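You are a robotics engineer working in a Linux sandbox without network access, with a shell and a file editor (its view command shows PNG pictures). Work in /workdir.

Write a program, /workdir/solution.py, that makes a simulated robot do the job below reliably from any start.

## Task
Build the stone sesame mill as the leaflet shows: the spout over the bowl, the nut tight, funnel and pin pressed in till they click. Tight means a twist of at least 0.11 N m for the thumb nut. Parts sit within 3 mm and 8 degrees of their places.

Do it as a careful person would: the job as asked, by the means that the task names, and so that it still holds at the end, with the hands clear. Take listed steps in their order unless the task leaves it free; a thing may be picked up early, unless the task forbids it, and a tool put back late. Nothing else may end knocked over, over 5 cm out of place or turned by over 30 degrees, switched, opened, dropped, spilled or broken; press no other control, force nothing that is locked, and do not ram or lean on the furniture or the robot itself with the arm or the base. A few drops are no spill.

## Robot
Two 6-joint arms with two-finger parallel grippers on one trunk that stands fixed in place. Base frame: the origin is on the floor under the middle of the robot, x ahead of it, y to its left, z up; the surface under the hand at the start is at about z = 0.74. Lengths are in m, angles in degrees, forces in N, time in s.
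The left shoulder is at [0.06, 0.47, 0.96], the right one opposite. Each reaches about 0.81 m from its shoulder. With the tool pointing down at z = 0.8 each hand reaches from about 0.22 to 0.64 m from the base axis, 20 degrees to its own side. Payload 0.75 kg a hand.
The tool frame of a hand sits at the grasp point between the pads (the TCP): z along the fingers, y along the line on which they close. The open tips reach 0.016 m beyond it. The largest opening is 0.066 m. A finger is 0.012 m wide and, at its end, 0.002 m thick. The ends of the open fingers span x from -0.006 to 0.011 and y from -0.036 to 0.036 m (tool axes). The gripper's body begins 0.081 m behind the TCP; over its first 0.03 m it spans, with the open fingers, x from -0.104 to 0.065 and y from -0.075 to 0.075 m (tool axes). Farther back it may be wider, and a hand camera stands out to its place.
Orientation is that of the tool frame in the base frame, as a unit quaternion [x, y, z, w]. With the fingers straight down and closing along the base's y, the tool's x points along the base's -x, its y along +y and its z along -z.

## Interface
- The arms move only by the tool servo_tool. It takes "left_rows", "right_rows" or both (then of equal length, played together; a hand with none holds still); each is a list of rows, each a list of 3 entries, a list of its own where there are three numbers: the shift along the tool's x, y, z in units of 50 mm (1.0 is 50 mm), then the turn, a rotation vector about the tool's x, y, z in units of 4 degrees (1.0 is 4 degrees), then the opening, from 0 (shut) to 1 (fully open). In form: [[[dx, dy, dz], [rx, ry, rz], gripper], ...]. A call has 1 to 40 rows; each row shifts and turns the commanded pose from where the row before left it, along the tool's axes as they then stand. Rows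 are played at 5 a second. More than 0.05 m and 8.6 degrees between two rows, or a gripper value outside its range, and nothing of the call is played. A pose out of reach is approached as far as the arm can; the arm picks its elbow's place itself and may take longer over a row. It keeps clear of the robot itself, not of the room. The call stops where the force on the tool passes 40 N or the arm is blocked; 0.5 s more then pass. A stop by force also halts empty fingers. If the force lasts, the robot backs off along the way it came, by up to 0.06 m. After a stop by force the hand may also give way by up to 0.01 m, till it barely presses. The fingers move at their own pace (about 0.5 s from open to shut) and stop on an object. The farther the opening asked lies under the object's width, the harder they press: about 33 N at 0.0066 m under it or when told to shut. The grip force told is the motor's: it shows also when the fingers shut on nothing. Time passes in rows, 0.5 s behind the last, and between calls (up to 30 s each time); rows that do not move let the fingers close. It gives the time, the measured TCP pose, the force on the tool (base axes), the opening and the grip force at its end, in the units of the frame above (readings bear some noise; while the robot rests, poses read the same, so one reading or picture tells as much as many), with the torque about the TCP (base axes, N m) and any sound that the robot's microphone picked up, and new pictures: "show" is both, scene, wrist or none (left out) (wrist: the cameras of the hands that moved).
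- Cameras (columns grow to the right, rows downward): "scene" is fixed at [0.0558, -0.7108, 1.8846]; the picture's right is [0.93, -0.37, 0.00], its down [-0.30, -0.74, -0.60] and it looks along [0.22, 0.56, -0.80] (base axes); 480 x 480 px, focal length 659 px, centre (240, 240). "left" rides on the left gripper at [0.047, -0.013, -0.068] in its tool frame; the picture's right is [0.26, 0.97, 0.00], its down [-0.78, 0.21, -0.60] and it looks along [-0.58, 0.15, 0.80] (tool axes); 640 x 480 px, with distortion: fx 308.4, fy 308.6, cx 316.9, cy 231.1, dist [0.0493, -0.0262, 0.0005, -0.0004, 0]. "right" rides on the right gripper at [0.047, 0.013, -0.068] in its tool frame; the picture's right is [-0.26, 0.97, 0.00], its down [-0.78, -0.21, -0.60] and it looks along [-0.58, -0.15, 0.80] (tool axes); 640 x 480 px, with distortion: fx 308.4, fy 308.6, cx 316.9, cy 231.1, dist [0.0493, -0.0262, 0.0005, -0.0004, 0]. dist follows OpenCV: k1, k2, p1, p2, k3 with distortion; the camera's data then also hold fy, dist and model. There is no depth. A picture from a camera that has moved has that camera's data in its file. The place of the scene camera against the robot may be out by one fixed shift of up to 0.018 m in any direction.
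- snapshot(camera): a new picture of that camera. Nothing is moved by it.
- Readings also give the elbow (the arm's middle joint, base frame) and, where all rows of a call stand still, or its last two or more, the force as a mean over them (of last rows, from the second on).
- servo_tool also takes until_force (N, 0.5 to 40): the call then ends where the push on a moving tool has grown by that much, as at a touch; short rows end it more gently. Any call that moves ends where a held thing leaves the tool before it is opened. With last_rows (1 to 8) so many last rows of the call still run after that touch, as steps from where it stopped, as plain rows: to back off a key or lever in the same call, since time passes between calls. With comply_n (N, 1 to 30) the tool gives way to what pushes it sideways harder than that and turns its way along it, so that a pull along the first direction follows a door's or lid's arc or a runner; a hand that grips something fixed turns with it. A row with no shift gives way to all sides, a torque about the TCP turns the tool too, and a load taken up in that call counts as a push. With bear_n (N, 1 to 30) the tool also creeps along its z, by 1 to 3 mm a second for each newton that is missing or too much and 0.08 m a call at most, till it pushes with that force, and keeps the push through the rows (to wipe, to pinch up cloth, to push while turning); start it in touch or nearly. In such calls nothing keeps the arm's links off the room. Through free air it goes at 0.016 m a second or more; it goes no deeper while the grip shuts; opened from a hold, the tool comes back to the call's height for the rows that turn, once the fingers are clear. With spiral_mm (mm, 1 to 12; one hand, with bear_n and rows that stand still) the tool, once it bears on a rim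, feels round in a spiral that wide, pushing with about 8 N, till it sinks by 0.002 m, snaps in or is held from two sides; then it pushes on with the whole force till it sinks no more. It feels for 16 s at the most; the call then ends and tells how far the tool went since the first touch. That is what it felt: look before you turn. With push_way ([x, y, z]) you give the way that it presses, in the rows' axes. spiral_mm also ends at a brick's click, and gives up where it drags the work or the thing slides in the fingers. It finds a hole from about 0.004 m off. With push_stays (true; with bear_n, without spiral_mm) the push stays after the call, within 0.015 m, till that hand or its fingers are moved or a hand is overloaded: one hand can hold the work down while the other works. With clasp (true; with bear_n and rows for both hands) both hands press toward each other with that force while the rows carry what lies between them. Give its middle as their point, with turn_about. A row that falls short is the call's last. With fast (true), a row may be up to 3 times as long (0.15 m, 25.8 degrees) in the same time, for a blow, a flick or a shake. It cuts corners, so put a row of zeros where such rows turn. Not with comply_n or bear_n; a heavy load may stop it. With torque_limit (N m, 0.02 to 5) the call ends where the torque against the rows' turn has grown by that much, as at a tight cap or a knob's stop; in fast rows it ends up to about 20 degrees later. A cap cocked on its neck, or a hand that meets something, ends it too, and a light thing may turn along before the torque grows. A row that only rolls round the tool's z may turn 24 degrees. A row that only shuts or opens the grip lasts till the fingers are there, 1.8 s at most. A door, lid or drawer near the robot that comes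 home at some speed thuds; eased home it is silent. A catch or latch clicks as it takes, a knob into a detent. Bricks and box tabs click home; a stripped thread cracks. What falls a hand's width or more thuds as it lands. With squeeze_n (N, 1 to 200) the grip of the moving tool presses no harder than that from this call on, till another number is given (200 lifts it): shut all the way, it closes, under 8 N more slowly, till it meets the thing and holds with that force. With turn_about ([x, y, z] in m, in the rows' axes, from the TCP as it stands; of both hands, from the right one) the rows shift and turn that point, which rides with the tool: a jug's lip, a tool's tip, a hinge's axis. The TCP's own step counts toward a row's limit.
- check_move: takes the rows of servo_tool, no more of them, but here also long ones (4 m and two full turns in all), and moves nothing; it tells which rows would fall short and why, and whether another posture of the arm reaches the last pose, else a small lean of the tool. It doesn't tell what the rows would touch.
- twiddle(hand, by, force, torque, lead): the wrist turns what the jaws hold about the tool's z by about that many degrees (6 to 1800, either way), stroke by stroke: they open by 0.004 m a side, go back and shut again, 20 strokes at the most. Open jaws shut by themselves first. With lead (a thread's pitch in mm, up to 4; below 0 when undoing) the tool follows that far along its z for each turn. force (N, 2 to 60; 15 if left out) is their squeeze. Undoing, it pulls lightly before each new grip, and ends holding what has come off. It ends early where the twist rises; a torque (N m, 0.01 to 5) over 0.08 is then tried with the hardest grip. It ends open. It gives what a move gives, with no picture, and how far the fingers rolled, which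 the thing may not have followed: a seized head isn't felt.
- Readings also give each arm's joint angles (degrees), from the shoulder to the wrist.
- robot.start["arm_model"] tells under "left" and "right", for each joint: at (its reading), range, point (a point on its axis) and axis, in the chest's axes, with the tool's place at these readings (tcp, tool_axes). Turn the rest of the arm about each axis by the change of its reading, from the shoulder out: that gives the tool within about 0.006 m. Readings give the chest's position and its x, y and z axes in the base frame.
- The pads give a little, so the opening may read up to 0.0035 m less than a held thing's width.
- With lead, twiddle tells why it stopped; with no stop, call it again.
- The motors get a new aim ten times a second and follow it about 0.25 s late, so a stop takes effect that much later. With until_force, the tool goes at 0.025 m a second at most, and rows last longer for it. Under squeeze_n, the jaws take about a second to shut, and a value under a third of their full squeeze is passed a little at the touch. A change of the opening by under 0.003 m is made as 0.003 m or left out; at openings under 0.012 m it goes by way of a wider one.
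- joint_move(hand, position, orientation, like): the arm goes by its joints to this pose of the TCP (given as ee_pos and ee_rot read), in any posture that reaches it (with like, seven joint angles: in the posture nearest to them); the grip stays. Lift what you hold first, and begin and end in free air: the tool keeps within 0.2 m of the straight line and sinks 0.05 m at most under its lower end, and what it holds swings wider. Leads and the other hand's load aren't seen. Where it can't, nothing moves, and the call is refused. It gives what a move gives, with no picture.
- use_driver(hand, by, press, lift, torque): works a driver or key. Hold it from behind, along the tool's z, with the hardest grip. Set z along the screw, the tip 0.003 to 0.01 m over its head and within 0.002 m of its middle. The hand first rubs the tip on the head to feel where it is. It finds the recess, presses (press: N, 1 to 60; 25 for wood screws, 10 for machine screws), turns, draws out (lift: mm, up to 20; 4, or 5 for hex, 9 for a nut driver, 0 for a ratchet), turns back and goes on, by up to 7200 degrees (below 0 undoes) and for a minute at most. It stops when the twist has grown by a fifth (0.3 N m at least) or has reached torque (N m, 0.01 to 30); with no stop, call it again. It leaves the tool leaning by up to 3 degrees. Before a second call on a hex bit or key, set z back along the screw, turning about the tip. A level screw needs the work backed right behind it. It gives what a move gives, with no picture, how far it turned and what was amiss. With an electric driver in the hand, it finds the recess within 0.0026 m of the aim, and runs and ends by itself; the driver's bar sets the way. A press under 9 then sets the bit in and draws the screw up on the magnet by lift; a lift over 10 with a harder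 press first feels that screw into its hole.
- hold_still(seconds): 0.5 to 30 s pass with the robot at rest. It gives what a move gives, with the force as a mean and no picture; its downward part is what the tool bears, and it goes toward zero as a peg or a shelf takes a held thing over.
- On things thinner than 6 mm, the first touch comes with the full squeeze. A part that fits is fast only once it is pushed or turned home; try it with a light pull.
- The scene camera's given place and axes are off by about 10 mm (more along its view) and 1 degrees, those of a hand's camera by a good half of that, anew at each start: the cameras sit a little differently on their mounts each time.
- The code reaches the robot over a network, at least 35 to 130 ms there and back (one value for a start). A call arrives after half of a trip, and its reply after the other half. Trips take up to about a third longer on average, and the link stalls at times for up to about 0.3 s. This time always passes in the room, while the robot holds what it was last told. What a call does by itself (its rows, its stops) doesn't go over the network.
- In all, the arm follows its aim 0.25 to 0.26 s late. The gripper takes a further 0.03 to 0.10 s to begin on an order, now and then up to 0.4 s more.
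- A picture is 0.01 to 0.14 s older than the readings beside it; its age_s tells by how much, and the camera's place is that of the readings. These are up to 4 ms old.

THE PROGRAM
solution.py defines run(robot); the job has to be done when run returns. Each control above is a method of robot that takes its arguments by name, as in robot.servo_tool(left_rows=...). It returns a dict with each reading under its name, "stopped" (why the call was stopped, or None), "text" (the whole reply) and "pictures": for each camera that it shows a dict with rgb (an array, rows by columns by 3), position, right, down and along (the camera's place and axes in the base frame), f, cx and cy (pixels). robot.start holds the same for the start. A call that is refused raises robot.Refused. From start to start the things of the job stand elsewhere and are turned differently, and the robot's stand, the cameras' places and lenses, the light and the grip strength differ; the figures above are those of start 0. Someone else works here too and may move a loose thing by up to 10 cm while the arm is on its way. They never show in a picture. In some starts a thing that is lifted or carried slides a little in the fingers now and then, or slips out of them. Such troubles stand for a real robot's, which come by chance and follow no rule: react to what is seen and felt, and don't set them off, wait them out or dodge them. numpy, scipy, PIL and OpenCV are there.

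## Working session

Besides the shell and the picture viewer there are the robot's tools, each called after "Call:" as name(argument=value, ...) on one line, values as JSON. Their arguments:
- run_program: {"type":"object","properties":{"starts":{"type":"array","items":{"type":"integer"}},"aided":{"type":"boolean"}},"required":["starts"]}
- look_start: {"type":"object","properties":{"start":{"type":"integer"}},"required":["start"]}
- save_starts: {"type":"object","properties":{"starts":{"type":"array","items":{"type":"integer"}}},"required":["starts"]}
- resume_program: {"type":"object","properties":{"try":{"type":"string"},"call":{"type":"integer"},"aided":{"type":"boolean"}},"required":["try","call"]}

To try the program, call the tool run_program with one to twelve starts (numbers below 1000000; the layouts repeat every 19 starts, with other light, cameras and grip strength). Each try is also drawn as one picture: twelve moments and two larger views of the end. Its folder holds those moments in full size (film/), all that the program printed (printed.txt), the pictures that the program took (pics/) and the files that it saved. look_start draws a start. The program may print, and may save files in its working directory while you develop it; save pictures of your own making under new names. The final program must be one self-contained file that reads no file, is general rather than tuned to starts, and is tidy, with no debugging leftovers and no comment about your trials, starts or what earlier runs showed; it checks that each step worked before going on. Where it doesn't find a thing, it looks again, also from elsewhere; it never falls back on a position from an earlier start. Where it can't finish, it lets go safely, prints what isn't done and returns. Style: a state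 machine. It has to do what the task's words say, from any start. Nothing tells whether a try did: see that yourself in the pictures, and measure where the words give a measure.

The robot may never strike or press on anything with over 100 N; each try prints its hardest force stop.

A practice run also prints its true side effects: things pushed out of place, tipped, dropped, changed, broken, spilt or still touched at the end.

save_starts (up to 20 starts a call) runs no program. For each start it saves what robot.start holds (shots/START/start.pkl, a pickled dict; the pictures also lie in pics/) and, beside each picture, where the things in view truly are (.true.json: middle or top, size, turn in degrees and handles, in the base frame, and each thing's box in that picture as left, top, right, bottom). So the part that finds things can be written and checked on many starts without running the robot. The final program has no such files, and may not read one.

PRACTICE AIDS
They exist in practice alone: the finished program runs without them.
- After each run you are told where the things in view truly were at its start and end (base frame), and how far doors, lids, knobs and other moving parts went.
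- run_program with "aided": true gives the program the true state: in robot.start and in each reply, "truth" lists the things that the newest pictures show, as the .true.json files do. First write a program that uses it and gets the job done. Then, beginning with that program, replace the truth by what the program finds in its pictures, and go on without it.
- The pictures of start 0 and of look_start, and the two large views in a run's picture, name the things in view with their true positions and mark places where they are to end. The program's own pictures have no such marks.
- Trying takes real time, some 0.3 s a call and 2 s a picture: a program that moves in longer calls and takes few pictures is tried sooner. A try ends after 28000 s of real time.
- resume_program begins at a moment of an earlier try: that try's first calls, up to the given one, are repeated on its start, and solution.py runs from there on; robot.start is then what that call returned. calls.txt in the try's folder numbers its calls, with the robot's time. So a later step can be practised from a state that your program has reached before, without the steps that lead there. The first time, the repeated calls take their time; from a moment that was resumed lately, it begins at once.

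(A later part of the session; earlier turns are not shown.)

```bash
cd /workdir; cat src/35_calib.py src/40_shape.py src/42_parts.py src/45_fit.py
```

```text
# ---------------------------------------------------------------- self-calibration

ERROR_SPREAD = np.array([1.5, 0.4, 0.5, 3.5, 1.5, 2.5, 4.0, 4.0, 4.0, 0.35, 0.35, 0.35, 0.5, 0.5, 0.5])
VIEW_SPREAD = np.array([0.2 * MM] * 3 + [np.radians(0.03)] * 3)


def feature_tracks(views, gate):
    """Surface marks seen in several views, as lists of (view number, ray at unit depth).

    Two rays may miss each other by the angle `gate`; a wide gate needs the pictures' own geometry to agree.
    """
    rays, marks = zip(*(view.features for view in views))
    cameras = [view.camera for view in views]
    directions = [unit(np.c_[r, np.ones(len(r))] @ c.R.T).astype(np.float32) for r, c in zip(rays, cameras)]
    parent = {}

    def root(node):
        while parent.setdefault(node, node) != node:
            node = parent[node]
        return node

    for i, j in itertools.combinations(range(len(views)), 2):
        if min(len(rays[i]), len(rays[j])) < 20:
            continue
        baseline = unit(cameras[j].p - cameras[i].p).astype(np.float32)
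        gap = 1 - marks[i] @ marks[j].T
        gap[np.abs(directions[i] @ np.cross(directions[j], baseline).T) > np.radians(gate)] = 1
        gap[(directions[i] @ baseline)[:, None] < directions[j] @ baseline - np.radians(gate)] = 1
        rows, best = np.arange(len(gap)), gap.argmin(1)
        nearest, mutual = gap[rows, best], gap.argmin(0)[best] == rows
        gap[rows, best] = 1
        pairs = np.c_[rows, best][mutual & (nearest < 0.65 * gap.min(1)) & (nearest < 0.075)]
        if gate > 2 and len(pairs) >= 12:
            _, agree = cv2.findEssentialMat(rays[i][pairs[:, 0]], rays[j][pairs[:, 1]], np.eye(3),
                                            cv2.USAC_DEFAULT, 0.999, 0.003, 400)
            pairs = pairs[agree.ravel() > 0] if agree is not None else []
        if len(pairs) >= (11 if gate > 2 else 4):
            for a, b in pairs:
                parent[root((i, a))] = root((j, b))
    groups = {}
    for node in list(parent):
        groups.setdefault(root(node), []).append(node)
    return [[(i, rays[i][k]) for i, k in group] for group in groups.values()
            if len({i for i, _ in group}) == len(group)]


def triangulate(cameras, track):
    normal, target = np.zeros((3, 3)), np.zeros(3)
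    for i, ray in track:
        direction = unit(cameras[i].R @ np.r_[ray, 1.0])
        across = np.eye(3) - np.outer(direction, direction)
        normal += across
        target += across @ cameras[i].p
    return np.linalg.solve(normal, target) if np.linalg.eigvalsh(normal)[0] > 0.005 else None


def calibrate(arms, views, gate):
    """Bundle adjustment for both arms' joint offsets and camera mounts.

    Returns the median miss in pixels and the places of the surface marks.
    """
    cameras = [view.camera for view in views]
    points, seen = [], []
    for track in feature_tracks(views, gate):
        point = triangulate(cameras, track)
        if point is not None and all(0.06 < cameras[i].local(point)[2] < 2.0 for i, _ in track):
            seen += [(i, len(points), *ray) for i, ray in track]
            points.append(point)
    if len(points) < 60:
        return np.inf, np.zeros((0, 3))
    points, seen = np.array(points), np.array(seen)
    shot, mark, rays = seen[:, 0].astype(int), seen[:, 1].astype(int), seen[:, 2:]
    count, focal = len(views), views[0].K[0, 0]
    spread = np.r_[ERROR_SPREAD, ERROR_SPREAD, np.tile(VIEW_SPREAD, count)]
    state = np.r_[arms[0].errors, arms[1].errors, np.zeros(6 * count)]
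    for step in range(22 if gate > 2 else 10):
        places, axes, chain = [], [], np.zeros((6 * count, len(state)))
        for i, view in enumerate(views):
            first = 15 * arms.index(view.arm)
            errors, own = state[first:first + 15], state[30 + 6 * i:36 + 6 * i]
            camera, *nudged = [view.arm.tool_at(view.q, e) @ view.arm.camera_mount(e)
                               for e in np.vstack([errors, errors + 0.01 * np.eye(15)])]
            chain[6 * i:6 * i + 6, first:first + 15] = np.array(
                [np.r_[n.p - camera.p, np.radians(turn_of(n.R @ camera.R.T))] for n in nudged]).T / 0.01
            chain[6 * i:6 * i + 6, 30 + 6 * i:36 + 6 * i] = np.eye(6)
            places.append(camera.p + own[:3])
            axes.append(turn(np.degrees(own[3:])) @ camera.R)
        offset, axes = points[mark] - np.array(places)[shot], np.array(axes)[shot]
        local = np.einsum("nji,nj->ni", axes, offset)
        depth = np.maximum(local[:, 2:], 0.03)
        miss = (local[:, :2] / depth - rays) * focal
        slope = np.concatenate([np.broadcast_to(np.eye(2), (len(miss), 2, 2)), -(local[:, :2] / depth)[..., None]], 2)
        by_point = focal / depth[..., None] * slope @ axes.transpose(0, 2, 1)
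        by_view = np.concatenate([-by_point, np.cross(offset[:, None], by_point) * -1], 2)
        weight = 1 / (1 + (miss ** 2).sum(1) / max(0.5, 3 * gate * 0.7 ** step) ** 2) / 0.5 ** 2
        point_block, view_block = np.tile(np.eye(3), (len(points), 1, 1)), np.zeros((count, 6, 6))
        point_pull, view_pull = np.zeros((len(points), 3)), np.zeros((count, 6))
        mixed = np.zeros((count, len(points), 6, 3))
        np.add.at(point_block, mark, np.einsum("n,nki,nkj->nij", weight, by_point, by_point))
        np.add.at(view_block, shot, np.einsum("n,nki,nkj->nij", weight, by_view, by_view))
        np.add.at(point_pull, mark, np.einsum("n,nki,nk->ni", weight, by_point, miss))
        np.add.at(view_pull, shot, np.einsum("n,nki,nk->ni", weight, by_view, miss))
        mixed[shot, mark] = np.einsum("n,nki,nkj->nij", weight, by_view, by_point)
        point_inverse = np.linalg.inv(point_block)
        flat, reduced = [m.transpose(0, 2, 1, 3).reshape(6 * count, -1) for m in (mixed, mixed @ point_inverse)]
        normal = chain.T @ (block_diag(*view_block) - reduced @ flat.T) @ chain + np.diag(spread ** -2)
        pull = chain.T @ (view_pull.ravel() - reduced @ point_pull.ravel()) + state / spread ** 2
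        change = -np.linalg.solve(normal, pull)
        state = state + change
        points -= np.einsum("nij,nj->ni", point_inverse, point_pull + (flat.T @ chain @ change).reshape(-1, 3))
    arms[0].errors, arms[1].errors = state[:15], state[15:30]
    return np.median(np.linalg.norm(miss, axis=1)), points


# ---------------------------------------------------------------- shapes

def ring(radius, height, x=0.0, count=24):
    angles = np.linspace(0, 2 * np.pi, count + 1)
    return np.c_[x + radius * np.cos(angles), radius * np.sin(angles), np.full(count + 1, height)]


def rectangle(x0, x1, half_width, height):
    return np.array([[x0, -half_width, height], [x1, -half_width, height], [x1, half_width, height],
                     [x0, half_width, height], [x0, -half_width, height]], float)


def pieces(starts, ends, spacing):
    """Middles, directions and line numbers of the short pieces that lines divide into."""
    counts = np.maximum(np.round(np.linalg.norm(ends - starts, axis=1) / spacing), 1).astype(int)
    line = np.repeat(np.arange(len(counts)), counts)
    share = (np.arange(len(line)) - np.repeat(np.cumsum(counts) - counts, counts) + 0.5) / counts[line]
    return starts[line] + share[:, None] * (ends - starts)[line], unit(ends - starts)[line], line


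class Shape:
    """A solid of revolution about z, from its outline (radius, height) in mm, run through anticlockwise.

    `wires` are further sharp edges, each a polyline with the direction it can be seen from. `blocks` are
    further solids, each an upright prism: x, y, half length, half width, added radius, top. `notch` is the
    half angle about the x axis in which the outermost rim is missing.
    """

    CELL, HALO = 0.25 * MM, 0.04

    def __init__(self, outline, wires=(), blocks=(), notch=0.0):
        self.outline = np.array(outline or [(0, 0), (0, 1), (0, 2)], float) * MM
        self.radius, self.height = self.outline.max(0)
        self.notch, self.blocks = notch, np.array(blocks, float).reshape(-1, 6) * MM
        self.extent = max([self.radius] + [np.hypot(abs(x) + a, abs(y) + b) + r for x, y, a, b, r, _ in self.blocks])
        along = np.roll(self.outline, -1, 0) - self.outline
        self.normals = unit(np.c_[along[:, 1], -along[:, 0]])
        lines = [(a * MM, b * MM, facing) for wire, facing in wires
                 for a, b in zip(np.array(wire, float), np.array(wire, float)[1:])]
        self.wires = np.array(lines, float).reshape(-1, 3, 3)
        self.wire_length = np.linalg.norm(self.wires[:, 1] - self.wires[:, 0], axis=1).sum()
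        inside = np.zeros(np.int32(np.array([self.height, self.radius]) / self.CELL) + 4, np.uint8)
        cv2.fillPoly(inside, [np.int32(np.round(self.outline / self.CELL + [0, 1]))], 1)
        self.core = ndimage.distance_transform_edt(inside) > 2.5
        halo = round(self.HALO / self.CELL)
        self.distances = np.float32(ndimage.distance_transform_edt(1 - np.pad(inside, ((halo, halo), (0, halo)))) * self.CELL)

    def gap(self, points):
        """Distances from points in the solid's frame to the solid, up to the halo's width."""
        x, y, z = points.T
        rows = np.clip((z + self.HALO) / self.CELL + 1.5, 0, self.distances.shape[0] - 1).astype(int)
        gap = self.distances[rows, np.minimum(np.hypot(x, y) / self.CELL + 0.5, self.distances.shape[1] - 1).astype(int)]
        for bx, by, length, width, radius, top in self.blocks:
            beside = np.hypot(np.maximum(np.abs(x - bx) - length, 0), np.maximum(np.abs(y - by) - width, 0)) - radius
            gap = np.minimum(gap, np.hypot(np.maximum(beside, 0), np.maximum(np.maximum(z - top, -z), 0)))
        return gap

    def hides(self, points, eye):
        """Which points the solid hides from the eye; both are in the solid's frame."""
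        direction = unit(eye - points)
        size = np.hypot(self.radius, self.height / 2)
        middle = ((np.array([0, 0, self.height / 2]) - points) * direction).sum(1)
        first = np.clip(middle - size, 0.001, None)
        last = np.clip(middle + size, first, np.linalg.norm(eye - points, axis=1))
        steps = first[:, None] + (last - first)[:, None] * np.linspace(0, 1, 48) ** 1.6
        probes = points[:, None] + steps[..., None] * direction[:, None]
        rows = np.clip(probes[..., 2] / self.CELL + 1.5, 0, self.core.shape[0] - 1).astype(int)
        columns = np.clip(np.hypot(probes[..., 0], probes[..., 1]) / self.CELL + 0.5, 0, self.core.shape[1] - 1)
        return self.core[rows, columns.astype(int)].any(1)

    def edges(self, eye, spacing):
        """Points and directions along the contours and sharp edges seen from the eye, and which are wires."""
        (r, z), (nr, nz) = self.outline.T, self.normals.T
        reach, toward = np.hypot(eye[0], eye[1]), np.arctan2(eye[1], eye[0])
        counts = np.where(r > 0, np.maximum(2 * np.pi * r / spacing, 12), 0).astype(int)
        corner = np.repeat(np.arange(len(r)), counts)
        angle = 2 * np.pi * (np.arange(len(corner)) - np.repeat(np.cumsum(counts) - counts, counts)) / counts[corner]
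        front = [nr[k] * (reach * np.cos(angle - toward) - r[corner]) + nz[k] * (eye[2] - z[corner]) > 0
                 for k in (corner - 1, corner)]
        bend = nr[corner - 1] * nz[corner] - nz[corner - 1] * nr[corner]
        keep = ((front[0] != front[1]) & (bend > 0)) | (front[0] & front[1] & (bend > 0.85))
        keep &= (np.cos(angle) <= np.cos(np.radians(self.notch))) | (r[corner] < 0.7 * self.radius)
        corner, angle = corner[keep], angle[keep]
        circles = np.c_[r[corner] * np.cos(angle), r[corner] * np.sin(angle), z[corner]]
        tangents = np.c_[-np.sin(angle), np.cos(angle), np.zeros(len(angle))]
        walls = np.flatnonzero(nr > 0.2)
        grazing = (r - nz * (eye[2] - z) / np.maximum(nr, 0.2))[walls] / reach
        walls, offset = np.tile(walls[np.abs(grazing) < 1], 2), np.arccos(grazing[np.abs(grazing) < 1])
        angle = toward + np.r_[offset, -offset]
        starts, ends = (np.c_[r[k] * np.cos(angle), r[k] * np.sin(angle), z[k]] for k in (walls, (walls + 1) % len(r)))
        long = np.linalg.norm(ends - starts, axis=1) > 0.6 * spacing
        sides, side_tangents, _ = pieces(starts[long], ends[long], spacing)
        wires = self.wires[((eye - self.wires[:, 0]) * self.wires[:, 2]).sum(1) > 0]
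        wire_points, wire_tangents, _ = pieces(wires[:, 0], wires[:, 1], spacing)
        points = np.vstack([circles, sides, wire_points])
        seen = ~self.hides(points, eye)
        wired = np.arange(len(points)) >= len(circles) + len(sides)
        return points[seen], np.vstack([tangents, side_tangents, wire_tangents])[seen], wired[seen]

    @cached_property
    def points(self):
        """Points spread over the surface."""
        corners, spacing = np.c_[self.outline, np.zeros(len(self.outline))], 2 * MM + self.radius / 15
        circles = np.vstack([corners, pieces(corners, np.roll(corners, -1, 0), spacing)[0]])
        return np.vstack([ring(r, z, count=int(2 * np.pi * r / spacing) + 1) for r, z, _ in circles]
                         + [rectangle(x - a, x + a, b, z) for x, _, a, b, _, top in self.blocks for z in (0.7 * top, top)])


# ---------------------------------------------------------------- the mill's parts

def square(side, height):
    return rectangle(-side / 2, side / 2, side / 2, height)


def board(length, width, posts=()):
    """A board with round posts on it, each given by x, y, radius and top."""
    return Shape([], [(rectangle(-length / 2, length / 2, width / 2, 7.5), UP)]
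                 + [(ring(radius, top, x) + [0, y, 0], UP) for x, y, radius, top in posts],
                 [(0, 0, length / 2, width / 2, 0, 8)] + [(x, y, 0, 0, radius, top) for x, y, radius, top in posts])


FITTINGS_BOARD = board(250, 270, [(-62, 32, 12, 18), (-62, 32, 6.2, 18), (12, 32, 12, 18), (12, 32, 6.2, 18),
                                  (82, 32, 4.5, 22)])
STONE_BOARD = board(260, 270)
BASE = Shape([(0, 22), (37, 22), (33, 64.5), (31.5, 66), (6, 66), (6, 152), (4, 154), (4, 171), (3, 172), (0, 172)],
             [(rectangle(-79.5, 149.5, 74.5, 21), UP), (ring(26, 24, 110), UP)]
             + [([(x, y, 66), (x, y, 104)], (x, y, 0)) for x in (-7, 7) for y in (-7, 7)],
             [(35, 0, 115, 75, 0, 22), (0, 0, 7, 7, 0, 104)])
BOWL = Shape([(0, 0), (21.5, 0), (29, 33), (28.8, 33.4), (25.8, 33.4), (19.5, 3), (0, 3)])
PAN = Shape([(0, 0), (62, 0), (70, 15.5), (69.8, 16), (66.3, 16), (58.7, 4.2), (19.8, 4.2), (19.8, 13.4), (19.5, 14), (0, 14)],
            [(square(14.6, 14), UP), (rectangle(72, 98, 13, 12.7)[:2], UP), (rectangle(72, 98, 13, 12.7)[2:4], UP)],
            [(82, 0, 16, 13, 0, 13)], notch=12)
# Points on the spout, and as many beside it.
SPOUT = np.array([[(x, y, z) for x in (76, 82, 88, 94) for y, z in ((-outer, 10), (-inner, 4), (inner, 4), (outer, 10))]
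                  for inner, outer in ((5, 12), (24, 30))]) * MM
BED = Shape([(0, 0), (49.7, 0), (49.7, 23), (48.7, 24), (15.1, 24), (15.1, 35.4), (14.5, 36), (0, 36)],
            [(square(14.8, 36), UP)])
RUNNER = Shape([(6.4, 0), (50, 0), (50, 26.4), (48.3, 28.1), (20, 28.1), (20, 41.4), (19.4, 42), (6.4, 42)],
               [(ring(6.2, 28.1, x, 12), UP) for x in (-36, 36)])
# The runner's two holes look alike. The dark flecks on its top tell them apart: x is toward the hole for the pin.
FLECKS = np.array([(x, y, 28.1) for x, y in [
    (20, -24), (10, 34), (28, -12), (-12, -26), (29, 22), (29, 13), (1, 30), (8, 24), (2, 38), (-4, -30), (18, 15),
    (-32, 18), (22, 26), (-26, -24), (-11, -38), (36, 13), (-22, 8), (-8, 22), (-14, 30), (-26, -7)]]) * MM
COLLAR = Shape([(6.5, 0), (12.6, 0), (12.8, 0.2), (12.8, 11.6), (12.6, 11.8), (6.5, 11.8)])
NUT = Shape([(4.1, 0), (8.8, 0), (8.8, 5), (13.9, 5), (14.5, 5.6), (14.5, 14.9), (13.4, 16), (4.1, 16)])
FUNNEL = Shape([(0, 0), (4.4, 0), (5.65, 2.5), (5.65, 11.8), (8.7, 11.8), (8.7, 13.4), (16.55, 31.4), (16.7, 43.7), (0, 43.7)],
               [(ring(15.6, 43.7), UP)])
PIN = Shape([(0, 0), (4.6, 0), (5.8, 1.5), (5.8, 12), (9, 12), (9, 16), (5, 16), (5, 53), (3, 56), (0, 56)])
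GRIP = Shape([(0, 0), (9.7, 0), (11.2, 21), (11, 41.8), (7.8, 46), (0, 46)])


@dataclass(frozen=True, eq=False)
class Kind:
    """What is known of a thing beforehand.

    `tone` is the mean and spread of its log red/green, green/blue and brightness against the table's;
    its axis rests at one of `tilts` on flat ground and about one of `props` where it leans on something;
    `period` is the turn that leaves it looking alike.
    """
    name: str
    shape: Shape
    tone: tuple
    tilts: tuple = (0,)
    props: tuple = ()
    period: int = 0

    @property
    def small(self):
        return self.shape.extent < 0.025


TABLE_TOP = 0.74
TABLE_TONE = ((0.0, 0.0, -0.05), (0.03, 0.03, 0.25))
WOOD_TONE = ((0.18, 0.14, -0.42), (0.04, 0.04, 0.2))
STONE_TONE = ((0.03, 0.03, -0.2), (0.025, 0.025, 0.3))

base = Kind("base", BASE, ((0.01, -0.04, -0.68), (0.03, 0.03, 0.25)), period=360)
fittings_board = Kind("fittings board", FITTINGS_BOARD, WOOD_TONE, period=360)
stone_board = Kind("millstone board", STONE_BOARD, WOOD_TONE, period=180)
bowl = Kind("bowl", BOWL, ((-0.02, 0.02, -0.05), (0.03, 0.03, 0.4)), (0,), (16,))
pan = Kind("catch pan", PAN, ((0.43, 0.23, -0.65), (0.11, 0.11, 0.4)), (0,), (5,), 360)
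bed = Kind("furrowed stone", BED, STONE_TONE, (0,), (7,), 90)
runner = Kind("runner stone", RUNNER, STONE_TONE, (0,), (7,), 360)
collar = Kind("brass collar", COLLAR, ((0.27, 0.9, -0.75), (0.1, 0.3, 0.5)), (0, 90), (25, 48))
nut = Kind("thumb nut", NUT, ((0.0, -0.03, -0.8), (0.035, 0.035, 0.35)), (0, 180), (22, 45, 90))
funnel = Kind("funnel", FUNNEL, ((0.57, 0.58, -0.85), (0.22, 0.2, 0.65)), (71, 0, 180), (55, 71))
pin = Kind("handle pin", PIN, ((0.06, 0.04, -0.3), (0.05, 0.05, 0.5)), (96, 0), (80, 96))
grip = Kind("wooden grip", GRIP, ((0.38, 0.41, -0.4), (0.055, 0.08, 0.35)), (0, 90), (80,))

FIXED = (base, fittings_board, stone_board)
LOOSE = (pan, runner, bed, bowl, funnel, grip, collar, nut, pin)


# ---------------------------------------------------------------- fitting a shape to pictures

OPPONENTS = np.array([[0.12, 0.21, 0.06], [0.6, -0.6, 0.0], [0.25, 0.25, -0.5]]).T


@dataclass
class Fit:
    pose: Pose
    support: float
    count: int

    @property
    def evidence(self):
        """The support, marked down where few pieces of edge bear it."""
        return self.support * min(self.count / 33, 1)


def freedom(shift, lift, tilt, spin, axis=UP):
    """Columns of likely shifts (mm) and turns (degrees): across and along an axis, and about it."""
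    frame = swing(UP, axis)
    return block_diag(frame * np.array([shift, shift, lift]) * MM, frame * np.radians([tilt, tilt, spin]))


def nudged(pose, pivot, change):
    return pose.turned(turn(np.degrees(change[3:])), pivot).moved(change[:3])


def edge_strips(shape, pose, view, camera, reach, others=(), only_wires=False):
    """For each visible piece of edge: the contrast across it at offsets of up to `reach` pixels,
    and how far it moves, in pixels, as the shape shifts and turns about its middle."""
    middle = pose.place([0, 0, shape.height / 2])
    scale = np.linalg.norm(camera.p - middle) / view.K[0, 0]
    points, tangents, wired = shape.edges(pose.local(camera.p), max(6 * scale, shape.radius / 20, shape.wire_length / 100))
    points, tangents = pose.place(points), tangents @ pose.R.T
    local = camera.local(points)
    pixels = view.pixels(local)
    along = (view.pixels(camera.local(points + 0.2 * scale * tangents)) - pixels) / 0.2
    keep = view.shows(pixels) & (local[:, 2] > 0.02) & (np.linalg.norm(along, axis=1) > 0.3) & (wired | (not only_wires))
    for other, place in others:
        keep[keep] = ~other.hides(place.local(points[keep]), place.local(camera.p))
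    if not keep.any():
        return np.zeros((0, 2 * reach + 1)), np.zeros((0, 6))
    points, local, pixels, along = points[keep], local[keep], pixels[keep], unit(along[keep])
    across = np.c_[-along[:, 1], along[:, 0]]
    line = pixels[:, None] + np.arange(-reach - 1, reach + 2)[:, None] * across[:, None]
    strip = sample(view.rgb, line[:, :, None] + np.array([-2.4, -1.2, 0, 1.2, 2.4])[:, None] * along[:, None, None])
    strip = strip.mean(2) @ OPPONENTS
    contrast = np.linalg.norm(strip[:, 2:] - strip[:, :-2], axis=2) * view.shows(line[:, 1:-1])
    gain = across * view.K.diagonal()[:2] / local[:, 2:]
    by_shift = np.c_[gain, -(gain * local[:, :2]).sum(1) / local[:, 2]] @ camera.R.T
    return contrast, np.c_[by_shift, np.cross(points - middle, by_shift)]


def gather_strips(shape, pose, sights, reach, others=(), only_wires=False):
    strips = [edge_strips(shape, pose, view, camera, reach, others, only_wires) for view, camera in sights]
    return np.vstack([np.zeros((0, 2 * reach + 1))] + [s[0] for s in strips]), np.vstack([np.zeros((0, 6))] + [s[1] for s in strips])


def edge_likeness(contrast):
    """Near 1 on the ridge of a clear edge, near 0 on plain or evenly grainy ground."""
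    usual = np.median(contrast, axis=1, keepdims=True)
    ridge = contrast / (ndimage.maximum_filter1d(contrast, 5, axis=1) + 1e-6)
    return ridge ** 2 * contrast ** 2 / (contrast ** 2 + (2.5 + 1.5 * usual) ** 2)


def search_step(likeness, slopes, random):
    """The change, in units of the allowed spread, that brings most of the pieces onto edges."""
    reach, rows = likeness.shape[1] // 2, np.arange(len(likeness))
    tries = random.normal(size=(500, slopes.shape[1])) * random.uniform(0.2, 1.3, (500, 1))
    tries[0] = 0
    for blur in (2.0, 1.5, 1.2, 0.9, 0.7, 0.5):
        table = np.pad(ndimage.gaussian_filter1d(likeness, blur, axis=1, mode="constant"), ((0, 0), (1, 1)))
        table /= np.percentile(table.max(1), 80) + 1e-6
        columns = np.clip(tries @ slopes.T + reach + 1.5, 0, 2 * reach + 2).astype(int)
        merit = table[rows, columns].mean(1) - 0.006 * (tries ** 2).sum(1)
        best = tries[np.argsort(-merit)[:24]]
        jitter = np.linalg.cholesky(np.linalg.inv(slopes.T @ slopes / len(slopes) / (0.5 * blur) ** 2
                                                  + 6 * np.eye(slopes.shape[1])))
        tries = np.vstack([best, np.repeat(best, 8, 0) + random.normal(size=(192, len(jitter))) @ jitter.T])
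    return best[0]


def nearest_ridge(contrast, reach):
    """Offset of the strongest edge within `reach` pixels of each piece, and how clear it is."""
    centre, rows = contrast.shape[1] // 2, np.arange(len(contrast))
    offsets = np.arange(-reach, reach + 1)
    peak = centre + offsets[(contrast[:, centre + offsets] * np.exp(-0.5 * (offsets / reach) ** 2)).argmax(1)]
    before, at, after = (contrast[rows, peak + k] for k in (-1, 0, 1))
    offset = peak - centre + np.clip(0.5 * (after - before) / np.maximum(2 * at - before - after, 1e-6), -0.5, 0.5)
    return offset, edge_likeness(contrast)[rows, peak] * (at >= np.maximum(before, after))


def gleam(pose, sights):
    """How clearly the pin stands out along its length from the ground on both sides; its edges mirror that ground."""
    marks = []
    for view, camera in sights:
        seen = camera.inverse() @ pose
        axis = seen.place(np.r_[2:10:3, 20:54:4][:, None] * UP * MM)
        across = unit(np.cross(seen.axis, axis))[:, None] * np.array([-9, -7.5, -2, 0, 2, 7.5, 9])[:, None] * MM
        pixels = view.pixels(axis[:, None] + across)
        tones = log_tones(sample(view.rgb, pixels))[view.shows(pixels).all(1)] * [6, 6, 1]
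        left, right = (tones[:, 2:5].mean(1) - side.mean(1) for side in (tones[:, :2], tones[:, 5:]))
        marks += list(np.sqrt(np.clip((left * right).sum(1), 0, 1)))
    return np.percentile(marks or [0], 35)


def fit_shape(shape, guess, sights, spread, others=(), searches=2):
    """Moves a shape from a guess, by about `spread`, till its edges lie on those in the pictures.

    `sights` pairs each view with its camera's pose in the frame of the guess.
    """
    random = np.random.default_rng(0)
    pose, gone = guess, np.zeros(spread.shape[1])
    for stage in range(searches + (2 if searches == 1 else 3)):
        contrast, slopes = gather_strips(shape, pose, sights, 16 if stage < searches else 6, others)
        if len(contrast) < 8:
            return Fit(guess, 0.0, 0)
        slopes = slopes @ spread
        if stage < searches:
            some = random.permutation(len(slopes))[:400]
            step = 0.5 ** stage * search_step(edge_likeness(contrast[some]), 0.5 ** stage * slopes[some], random)
        else:
            offset, clear = nearest_ridge(contrast, 2)
            step = np.zeros_like(gone)
            for _ in range(5):
                weight = clear / (1 + ((offset - slopes @ step) / 0.7) ** 2) * min(1.0, 40 / len(clear)) / 0.5 ** 2
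                normal = slopes.T @ (weight[:, None] * slopes) + np.eye(len(gone))
                step = np.linalg.solve(normal, slopes.T @ (weight * offset) - gone)
        gone = gone + step
        pose = nudged(pose, pose.place([0, 0, shape.height / 2]), spread @ step)
    support = np.mean(clear * np.exp(-0.5 * ((offset - slopes @ step) / 0.8) ** 2))
    return Fit(pose, support + (0.25 * gleam(pose, sights) if shape is PIN else 0), len(clear))


def best_spin(shape, pose, sights, period, others=()):
    """Turns a shape about its axis, by half a period at most, to where its wires lie best on edges."""
    def merit(angle):
        contrast, _ = gather_strips(shape, pose @ upright([0, 0, 0], angle), sights, 6, others, only_wires=True)
        return np.minimum(contrast[:, 5:8].max(1), 25).sum() / (len(contrast) + 5)

    return pose @ upright([0, 0, 0], max(np.arange(-period / 2, period / 2, 3.0), key=merit))


def in_room(views):
    return [(view, view.camera) for view in views]
```

```bash
cd /workdir; cat src/50_find.py src/55_scene.py
```

```text
# ---------------------------------------------------------------- finding things on the table

AREA_CORNER, AREA_SIZE, CELL = np.array([0.17, -0.72]), np.array([0.64, 1.44]), 2 * MM


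def area_spots(cell, height):
    axes = (AREA_CORNER[k] + cell * np.arange(round(AREA_SIZE[k] / cell)) for k in (0, 1))
    return np.stack(np.meshgrid(*axes, height, indexing="ij"), -1)[:, :, 0]


def cells_of(points):
    cells = np.round((np.asarray(points)[..., :2] - AREA_CORNER) / CELL)
    return tuple(np.moveaxis(np.clip(cells, 0, np.round(AREA_SIZE / CELL) - 1).astype(int), -1, 0))


def on_slab(kind, pose, points, margin=0.0):
    """Which points lie over the rectangle of a board or of the base."""
    corners, local = kind.shape.wires[:4, 0, :2], pose.local(points)[..., :2]
    return ((local > corners.min(0) - margin) & (local < corners.max(0) + margin)).all(-1)


def log_tones(rgb):
    red, green, blue = np.moveaxis(np.log(np.asarray(rgb, np.float32) + 4), -1, 0)
    return np.stack([red - green, green - blue, (red + green + blue) / 3], -1)


def table_tones(view):
    """Tones at a grid of spots on the table's plane that the view shows."""
    local = view.camera.local(area_spots(8 * MM, TABLE_TOP)[10:64, 15:150].reshape(-1, 3))
    pixels = view.pixels(local)
    return log_tones(sample(view.rgb, pixels[None])[0][view.shows(pixels) & (local[:, 2] > 0.05)])


def colour_cast(views):
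    """A camera's tone of the grey table, which is the brightest and least brown large surface."""
    tones = np.vstack([table_tones(view) for view in views])
    plain = tones @ [-3, -3, 1]
    return np.median(tones[plain > np.percentile(plain, 65)], 0)


def white_of(view):
    tones, cast = table_tones(view), view.arm.cast
    grey = tones[np.abs(tones[:, :2] - cast[:2]).max(1) < 0.05, 2]
    return np.r_[cast[:2], np.percentile(grey, 60) if len(grey) > 60 else cast[2]].astype(np.float32)


def tone_density(tones, tone):
    mean, spread = map(np.float32, tone)
    return (1 + (((tones - mean) / spread) ** 2).sum(-1) / 5) ** -4 / spread.prod()


class Mosaic:
    """Several views laid on one level plane: their tones, and the edges on which they agree.
    What the `known` things hide, each given as a cloud of points, is left out."""

    def __init__(self, views, level, cell, known=()):
        self.cell, self.spots = cell, area_spots(cell, level).astype(np.float32)
        size = self.spots.shape[:2]
        total, self.tones = np.zeros(size, np.float32), np.zeros((*size, 3), np.float32)
        self.edges = np.zeros((2, *size), np.float32)
        for view in views:
            camera = view.camera
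            local = (self.spots - np.float32(camera.p)) @ np.float32(camera.R)
            pixels = view.pixels(local)
            shown = cv2.erode(np.uint8(view.shows(pixels, known) & (local[..., 2] > 0.05)), np.ones((5, 5), np.uint8))
            weight = shown * np.float32((camera.p[2] - level) ** 2 / np.einsum("ijk,ijk->ij", local, local)) ** 2
            tones = log_tones(sample(cv2.GaussianBlur(view.rgb, (0, 0), 400 * cell), pixels)) - white_of(view)
            dx, dy = (cv2.Sobel(tones, -1, *order, scale=0.25) for order in ((0, 1), (1, 0)))
            xx, yy, xy = (np.einsum("ijk,ijk->ij", a, b) for a, b in ((dx, dx), (dy, dy), (dx, dy)))
            self.edges += weight * np.array([xx - yy, 2 * xy]) / (xx + yy + 0.1 ** 2)
            self.tones += weight[..., None] * tones
            total += weight
        self.seen = total > 0.05
        self.edges /= total + 0.05
        self.tones /= total[..., None] + 1e-6

    def chance(self, tone, boards, small=False):
        """How likely each cell has this tone rather than that of the ground there or of some coloured part.
        For a small thing, the ground's tone is the one that prevails round about."""
        wood = np.full(self.seen.shape, 0.0 if boards else 0.5, np.float32)
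        for kind, pose in boards.items():
            wood += 0.5 * on_slab(kind, pose, self.spots, 5 * MM) + 0.5 * on_slab(kind, pose, self.spots, -5 * MM)
        rivals = [(wood + 0.02, WOOD_TONE), (np.abs(1.02 - wood) * (0.15 if small else 1), TABLE_TONE)]
        rivals += [(1.0, self.prevailing)] if small else []
        rivals += [(0.5, kind.tone) for kind in (pan, collar, funnel, grip)]
        own = tone_density(self.tones, tone)
        rest = sum(share * tone_density(self.tones, other) for share, other in rivals if other is not tone)
        return np.float32(own / (own + rest + 2) * self.seen)

    @cached_property
    def prevailing(self):
        levels = np.uint8(np.clip(self.tones * [250, 250, 60] + 128.5, 0, 255))
        return (cv2.medianBlur(levels, 2 * int(0.04 / self.cell) + 1) - 128.0) / [250, 250, 60], (0.025, 0.025, 0.09)

    def match(self, chance, points, tangents):
        """For every cell: how well a thing with this outline from above fits the edges there, has the tone
        there and stands out by it from the ground round about."""
        half = int(np.abs(points[:, :2]).max() / self.cell) + 6
        cells = np.round(points[:, :2] / self.cell).astype(np.int32) + half
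        doubled = 2 * np.arctan2(tangents[:, 0], -tangents[:, 1])
        agreement = 0
        for edges, part in zip(self.edges, (np.cos(doubled), np.sin(doubled))):
            kernel = np.zeros((2 * half + 1,) * 2, np.float32)
            np.add.at(kernel, tuple(cells.T), part / (len(cells) + 20))
            agreement = agreement + cv2.filter2D(edges, -1, kernel, borderType=cv2.BORDER_CONSTANT)
        inside = cv2.fillConvexPoly(np.zeros_like(kernel), cv2.convexHull(cells[:, ::-1].copy()), 1)
        around = cv2.dilate(inside, np.ones((9, 9))) - cv2.dilate(inside, np.ones((3, 3)))
        tone, beside = (cv2.filter2D(chance, -1, area / area.sum(), borderType=cv2.BORDER_CONSTANT) for area in (inside, around))
        return np.maximum(agreement + 0.05 + 0.7 * np.maximum(tone - 3 * beside, 0), 0) * tone


def resting(kind, rotation, x, y):
    """The pose of a thing that is turned so and rests, on table or board, with its middle over x, y."""
    (r, z), axis = kind.shape.outline.T, rotation[:, 2]
    lowest = (z * axis[2] - r * np.hypot(axis[0], axis[1])).min() if kind in LOOSE else 4 * MM
    foot = np.array([x, y, 0]) - axis * [1, 1, 0] * kind.shape.height / 2
    return Pose(foot + UP * (TABLE_TOP + 4 * MM - lowest), rotation)


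def attitudes(kind, tilts):
    if kind in FIXED:
        return [about_z(yaw) for yaw in range(0, kind.period, 4)]
    return [about_z(heading) @ about_y(tilt) for tilt in tilts
            for heading in range(0, 360, 360 if tilt % 180 == 0 else 60 if tilt < 50 else 20)]


def middle_of(kind, pose):
    return pose.place([0, 0, kind.shape.height / 2])


def showing(views, point, most):
    """The views that show a point from nearest."""
    local = [(view, view.camera.local(point)) for view in views]
    near = [(np.linalg.norm(p), n) for n, (view, p) in enumerate(local) if p[2] > 0.03 and view.shows(view.pixels(p))]
    return [views[n] for distance, n in sorted(near)[:most] if distance < 0.5]


def fleck_depth(pose, sights):
    """How much darker than their surroundings the runner's flecks are in the pictures, if it lies so."""
    depths = []
    for view, camera in sights:
        grey, seen = np.log(view.rgb.mean(2, dtype=np.float32) + 4), camera.inverse() @ pose
        core, halo = (sample(grey, view.pixels(seen.place(FLECKS[:, None] + ring(radius, 0, count=8) * MM))).mean(1)
                      for radius in (0.9, 3.5))
        shown = view.shows(view.pixels(seen.place(FLECKS))) & ~RUNNER.hides(FLECKS, pose.local(camera.p))
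        depths += list(np.clip(halo - core, -0.08, 0.08)[shown])
    return np.mean(depths or [0.0])


def spout_glow(pose, sights, others=()):
    """How well the pictures show the pan's spout if it lies so: redder than the ground beside it and about as red
    as the pan's floor. It is 0 where the spout would be hidden."""
    glow = 0.0
    for view, camera in sights:
        seen = camera.inverse() @ pose
        pixels = view.pixels(seen.place(SPOUT))
        spout, beside = log_tones(sample(view.rgb, pixels))[..., 0]
        floor = np.median(log_tones(sample(view.rgb, view.pixels(seen.place(ring(45, 4)[None] * MM))))[..., 0])
        shown = view.shows(pixels).all(0) & ~PAN.hides(SPOUT[1], pose.local(camera.p))
        for other, place in others:
            shown &= ~other.hides(place.local(pose.place(SPOUT[0])), place.local(camera.p))
        glow += np.sum(np.clip(spout - np.maximum(beside, floor - 0.25), -0.15, 0.15)[shown] - 0.03)
    return glow


def oriented(kind, pose, sights, others=(), trust=0.0):
    """The pose of a thing that isn't round, turned about its axis the way the pictures show.
    The pan's spout has to glow by `trust` more elsewhere than where the pose has it."""
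    if kind is pan:
        ends = [pose @ upright([0, 0, 0], angle) for angle in range(0, 360, 4)]
        pose = max(ends, key=lambda end: spout_glow(end, sights, others) + trust * (end is ends[0]))
    pose = best_spin(kind.shape, pose, sights, 90 if kind is pan else kind.period, others)
    pose = fit_shape(kind.shape, pose, sights, freedom(0.5, 0.5, 0.3, 2), others, 1).pose
    if kind is runner:
        return max((pose, pose @ upright([0, 0, 0], 180)), key=lambda end: fleck_depth(end, sights))
    return pose


def fit_resting(kind, guess, sights, others=(), hover=lambda kind, pose: 0.0, lodgings=()):
    """Fits a loose thing about where a guess puts its middle, trying the ways in which it may rest there, and
    further `lodgings`. `hover` tells how far a pose is above the ground."""
    def attempt(pose, flat, sights, searches):
        slack = min(9.0, 0.2 / kind.shape.radius)
        level = flat and abs(pose.axis[2]) > 0.99
        spread = freedom(shift, 2.5 if flat else 3.5, 0.5 if level else 1.5 if flat else slack, 2 if kind.period else slack)
        fit = fit_shape(kind.shape, pose, sights, spread, others, searches)
        sunk = np.clip((-hover(kind, fit.pose) - 4 * MM) / 0.015, 0, 0.5)
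        return replace(fit, support=fit.support * ((1.0 if flat else 0.9) - sunk) * min(fit.count / 30, 1)), flat

    # The funnel's bulk lies toward its mouth, and its hollow misleads guesses.
    shift, bulk = (6, 8 * MM) if kind is funnel else (3, 0.0)
    spot = middle_of(kind, guess) + bulk * guess.axis
    starts = [(resting(kind, rotation, *(spot - bulk * rotation[:, 2])[:2]), flat)
              for flat, tilts in ((True, kind.tilts), (False, kind.props)) for rotation in attitudes(kind, tilts)]
    starts = [(pose.moved(-hover(kind, pose) * UP), flat) for pose, flat in starts] + [(pose, False) for pose in lodgings]
    rough = sorted((attempt(pose, flat, sights[:2], 1) for pose, flat in starts), key=lambda entry: -entry[0].support)
    starts = [(guess, False), starts[0]] + [(fit.pose, flat) for fit, flat in rough[:3]]
    best, flat = max((attempt(pose, flat, sights, 2) for pose, flat in starts), key=lambda entry: entry[0].support)
    return attempt(oriented(kind, best.pose, sights, others), flat, sights, 1)[0] if kind.period else best


class Finder:
    """Looks for things in a set of views. `boards` holds the poses of the boards as far as they are known."""

    def __init__(self, views, boards, known=()):
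        self.views, self.boards, self.known, self.mosaics = views, boards, known, {}

    def mosaic(self, level, cell):
        level = round(level / 0.008 - 0.5) * 0.008 + 0.004
        if (level, cell) not in self.mosaics:
            self.mosaics[level, cell] = Mosaic(self.views, level, cell, self.known)
        return self.mosaics[level, cell]

    def guesses(self, kind, allowed):
        """The likeliest poses of a thing with their scores, at places apart from each other."""
        cell = CELL if kind in LOOSE and kind.shape.radius < 0.04 else 2 * CELL
        rotations = attitudes(kind, [tilt for tilt in kind.tilts if tilt < 100])
        best, which, chances = 0, 0, {}
        for number, rotation in enumerate(rotations):
            pose = resting(kind, rotation, 0, 0)
            points, tangents, _ = kind.shape.edges(pose.local([0, 0.001, 1.1]), cell)
            points, tangents = pose.place(points), tangents @ rotation.T
            mosaic = self.mosaic(np.median(points[:, 2]), cell)
            if mosaic not in chances:
                chances[mosaic] = mosaic.chance(kind.tone, {} if kind in FIXED else self.boards, kind.small)
            score = mosaic.match(chances[mosaic], points, tangents)
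            if kind is pin and abs(rotation[2, 2]) < 0.5:  # what goes on beyond its ends is the edge of something else
                nearby, length = cv2.dilate(score, np.ones((11, 11))), rotation[:2, 2] * (kind.shape.height + 0.01) / cell
                score = score - np.maximum(*(np.roll(nearby, np.int32(way * length), (0, 1)) for way in (1, -1)))
            best, which = np.maximum(best, score), np.where(score > best, number, which)
        best = best * allowed[cells_of(mosaic.spots)]
        peaks = np.argwhere((best == ndimage.maximum_filter(best, int(0.04 / cell))) & (best > max(0.02, 0.4 * best.max())))
        peaks = sorted(map(tuple, peaks), key=lambda peak: -best[peak])[:8 if kind.small else 3]
        return [(resting(kind, rotations[which[peak]], *mosaic.spots[peak][:2]), best[peak]) for peak in peaks]

    def settle(self, kind, guess):
        if kind in LOOSE:
            return fit_resting(kind, guess, in_room(showing(self.views, middle_of(kind, guess), 4)))
        fits = [fit_shape(kind.shape, guess @ upright([0, 0, 0], yaw), in_room(self.views), freedom(4, 2, 0.2, 2))
                for yaw in ([0] if kind is base else range(0, kind.period, 90))]
        return max(fits, key=lambda fit: fit.support)

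    def find(self, kind, allowed):
        """Poses that a thing may have with its middle in the allowed cells of the area, the likeliest first."""
        fits = [(self.settle(kind, guess), score) for guess, score in self.guesses(kind, allowed)]
        self.log[:] = sorted([(middle_of(kind, f.pose).round(3).tolist(), round(float(s), 3), round(float(f.support), 2), round(float(f.support * s ** 0.5), 3)) for f, s in fits], key=lambda e: -e[3])[:4]  # DEV
        merits = [(fit.support * score ** 0.5, fit.pose) for fit, score in fits]
        return [pose for merit, pose in sorted(merits, key=lambda entry: -entry[0]) if merit > 0.05]

    log = []  # DEV


# ---------------------------------------------------------------- what stands where

LEAFLET_SLOPE, LEAFLET_WIDTH = 1.73, 0.43
# The robot itself: how far the trunk extends ahead and aside, and the columns under the shoulders.
TRUNK, COLUMN_RADIUS, REACH = (0.17, 0.3), 0.09, 0.73


def disc(radius):
    return cv2.getStructuringElement(cv2.MORPH_ELLIPSE, (2 * round(radius / CELL) + 1,) * 2)


class Scene:
    """The poses of the things, the extent of the table and the height of whatever else stands about."""

    def __init__(self):
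        self.poses = {}
        self.spots = area_spots(CELL, TABLE_TOP)
        self.table = np.ones(self.spots.shape[:2], bool)
        self.clutter = np.zeros(self.spots.shape[:2], np.float32)

    @property
    def boards(self):
        return {kind: self.poses[kind] for kind in (fittings_board, stone_board) if kind in self.poses}

    def supposing(self, kind, pose):
        """A copy of the scene with one thing put elsewhere, or left out."""
        other = copy.copy(self)
        other.poses = {k: p for k, p in {**self.poses, kind: pose}.items() if p is not None}
        return other

    def ground(self, points):
        """The height of the table or the board under each point."""
        tops = [np.where(on_slab(kind, pose, points), pose.p[2] + 8 * MM, 0.0) for kind, pose in self.boards.items()]
        return np.max(tops + [np.full(points.shape[:-1], self.level)], 0)

    @property
    def level(self):
        return np.median([self.poses[kind].p[2] for kind in FIXED if kind in self.poses] or [TABLE_TOP])

    def hover(self, kind, pose):
        """How far a part's lowest point is above the ground."""
        points = pose.place(kind.shape.points)
        return (points[:, 2] - self.ground(points)).min()

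    def distances(self, point):
        return np.linalg.norm(self.spots[..., :2] - point[:2], axis=-1)

    def map_table(self, mosaic):
        """The table is the hull of the largest stretch of plain grey."""
        plain = (mosaic.chance(TABLE_TONE, {}) > 0.5) & (np.hypot(*mosaic.edges) < 0.3)
        labels, _ = ndimage.label(cv2.morphologyEx(np.uint8(plain), cv2.MORPH_OPEN, disc(4 * MM)))
        sizes = np.bincount(labels.ravel())[1:]
        cells = np.argwhere(np.isin(labels, 1 + np.flatnonzero(sizes > 0.15 * sizes.max())))
        hull = cv2.fillConvexPoly(np.zeros(plain.shape, np.uint8), cv2.convexHull(np.int32(cells[:, ::-1])), 1)
        self.table = cv2.dilate(hull, disc(6 * MM)) > 0

    def map_clutter(self, marks):
        """Raises a slope under each leaflet that the surface marks show, and a wall beside the table."""
        beside = (cv2.dilate(np.uint8(self.table), disc(15 * MM)) == 0) & (self.spots[..., 0] > 0.3)
        self.clutter = np.where(beside, 0.81, 0.0)
        marks = marks[(marks[:, 2] > 0.8) & (marks[:, 2] < 1.05) & (marks[:, 0] > 0.5) & (marks[:, 0] < 1.0)]
        marks = marks[np.linalg.norm((marks - self.poses[base].p)[:, :2], axis=1) > 0.06]
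        while len(marks) >= 12:
            frames = about_z(np.arange(-40.0, 41.0))
            feet = frames[:, :2, 0] @ marks[:, :2].T - (marks[:, 2] - TABLE_TOP) / LEAFLET_SLOPE
            votes = np.array([(np.abs(row[:, None] - row) < 4 * MM).sum(1) for row in feet])
            best, mark = np.unravel_index(votes.argmax(), votes.shape)
            if votes.max() < 12:
                break
            across = (marks @ frames[best])[:, 1]
            on_sheet = across[np.abs(feet[best] - feet[best, mark]) < 4 * MM]
            first, last = np.percentile(on_sheet[np.abs(on_sheet - np.median(on_sheet)) < 0.3], [2, 98])
            low, high = min(last - LEAFLET_WIDTH, first) - 0.02, max(first + LEAFLET_WIDTH, last) + 0.02
            depth, side, _ = np.moveaxis(self.spots @ frames[best], -1, 0)
            slope = TABLE_TOP + np.minimum(LEAFLET_SLOPE * (depth - feet[best, mark] + 3 * MM), 0.3)
            self.clutter = np.maximum(self.clutter, slope * (side > low) * (side < high))
            marks = marks[(across < first - 0.08) | (across > last + 0.08)]

    def gaps(self, points):
        """Distances from points to the nearest obstacle, up to some centimetres."""
        gaps = np.minimum(points[:, 2] - self.level, 0.5 * (points[:, 2] - self.clutter[cells_of(points)]))
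        gaps = np.minimum(gaps, np.maximum(points[:, 0] - TRUNK[0], np.abs(points[:, 1]) - TRUNK[1]))
        for shoulder in SHOULDER.values():
            gaps = np.minimum(gaps, np.hypot(*(points - shoulder)[:, :2].T) - COLUMN_RADIUS)
        for kind, pose in self.poses.items():
            size = np.hypot(kind.shape.extent, kind.shape.height / 2) + 0.025
            top = max(pose.p[2], pose.place([0, 0, kind.shape.height])[2]) + 0.05
            near = np.flatnonzero(points[:, 2] < top)
            near = near[(np.abs(points[near, :2] - middle_of(kind, pose)[:2]) < size).all(1)]
            gaps[near] = np.minimum(gaps[near], kind.shape.gap(pose.local(points[near])))
        return gaps

    def clearance(self, poses, cloud):
        """For each of a stack of poses, the room left round a cloud of points (x, y, z, margin) that rides on it."""
        points = poses.place(cloud[:, :3])
        return (self.gaps(points.reshape(-1, 3)).reshape(points.shape[:2]) - cloud[:, 3]).min(1)

    def lodgings(self, kind, point):
        """How a flat part would lie at places round a point: on what is there, and as low as it can."""
        near = self.distances(point) < kind.shape.extent + 0.05
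        relief, rest = np.full(near.shape, self.level), self.supposing(kind, None)
        for level in self.level + np.arange(0, 0.18, 2 * MM):
            inside = rest.gaps(self.spots[near] * [1, 1, 0] + level * UP) < 0.5 * MM
            relief[near] = np.where(inside, level, relief[near])
        rotations = np.array([about_z(heading) @ about_y(tilt) for tilt in range(0, 50, 4) for heading in range(0, 360, 20)])
        poses = Pose(-rotations[..., 2] * kind.shape.height / 2, rotations)
        clouds = poses.place(kind.shape.points[np.hypot(*kind.shape.points.T[:2]) <= kind.shape.radius])
        for shift in itertools.product(np.arange(-33, 34, 11) * MM, repeat=2):
            middle = np.r_[point[:2] + shift, 0]
            heights = (relief[cells_of(clouds + middle)] - clouds[..., 2]).max(1)
            yield poses[heights.argmin()].moved(middle + heights.min() * UP)

    def room_for(self, kind):
        """The cells in which the middle of a thing may lie, given where the others are."""
        in_reach = np.min([self.distances(shoulder) for shoulder in SHOULDER.values()], 0) < REACH
        allowed = self.table & in_reach & (self.clutter < TABLE_TOP + 0.015)
        for other, pose in self.poses.items():
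            if other is not kind and other in FIXED and (kind in FIXED or other is base):
                allowed &= ~on_slab(other, pose, self.spots, 0.05 if kind in FIXED else 0.0)
            elif other is not kind and other in LOOSE and kind in LOOSE:
                allowed &= self.distances(middle_of(other, pose)) > other.shape.radius + 0.5 * kind.shape.radius
        return allowed

    def free_spots(self, kind, arms):
        """Places on flat ground with room for a part, the roomiest and the handiest for these arms first."""
        ground = self.ground(self.spots)
        taken = self.supposing(kind, None).gaps(np.dstack([self.spots[..., :2], ground + 6 * MM]).reshape(-1, 3)) < 2 * MM
        room = ndimage.distance_transform_edt(np.pad(self.table & ~taken.reshape(ground.shape), 1))[1:-1, 1:-1] * CELL
        step = ndimage.distance_transform_edt(ndimage.morphological_gradient(ground, 3) < 4 * MM) * CELL
        size = max(kind.shape.radius, kind.shape.height / 2)
        foot = size if kind.tilts[0] else kind.shape.outline[1, 0]
        strain = np.max([np.abs(self.distances(SHOULDER[arm.side]) - 0.42) for arm in arms], 0)
        merit = np.minimum(room - size, 0.06) - 0.1 * self.distances(self.poses[base].p) - 0.5 * np.maximum(strain - 0.12, 0)
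        merit[(room < size + 5 * MM) | (step < foot + 5 * MM)] = -1
        spots = []
        while len(spots) < 6 and merit.max() > -1:
            spots.append(self.spots[np.unravel_index(merit.argmax(), merit.shape)])
            merit[self.distances(spots[-1]) < 0.07] = -1
        return spots
```

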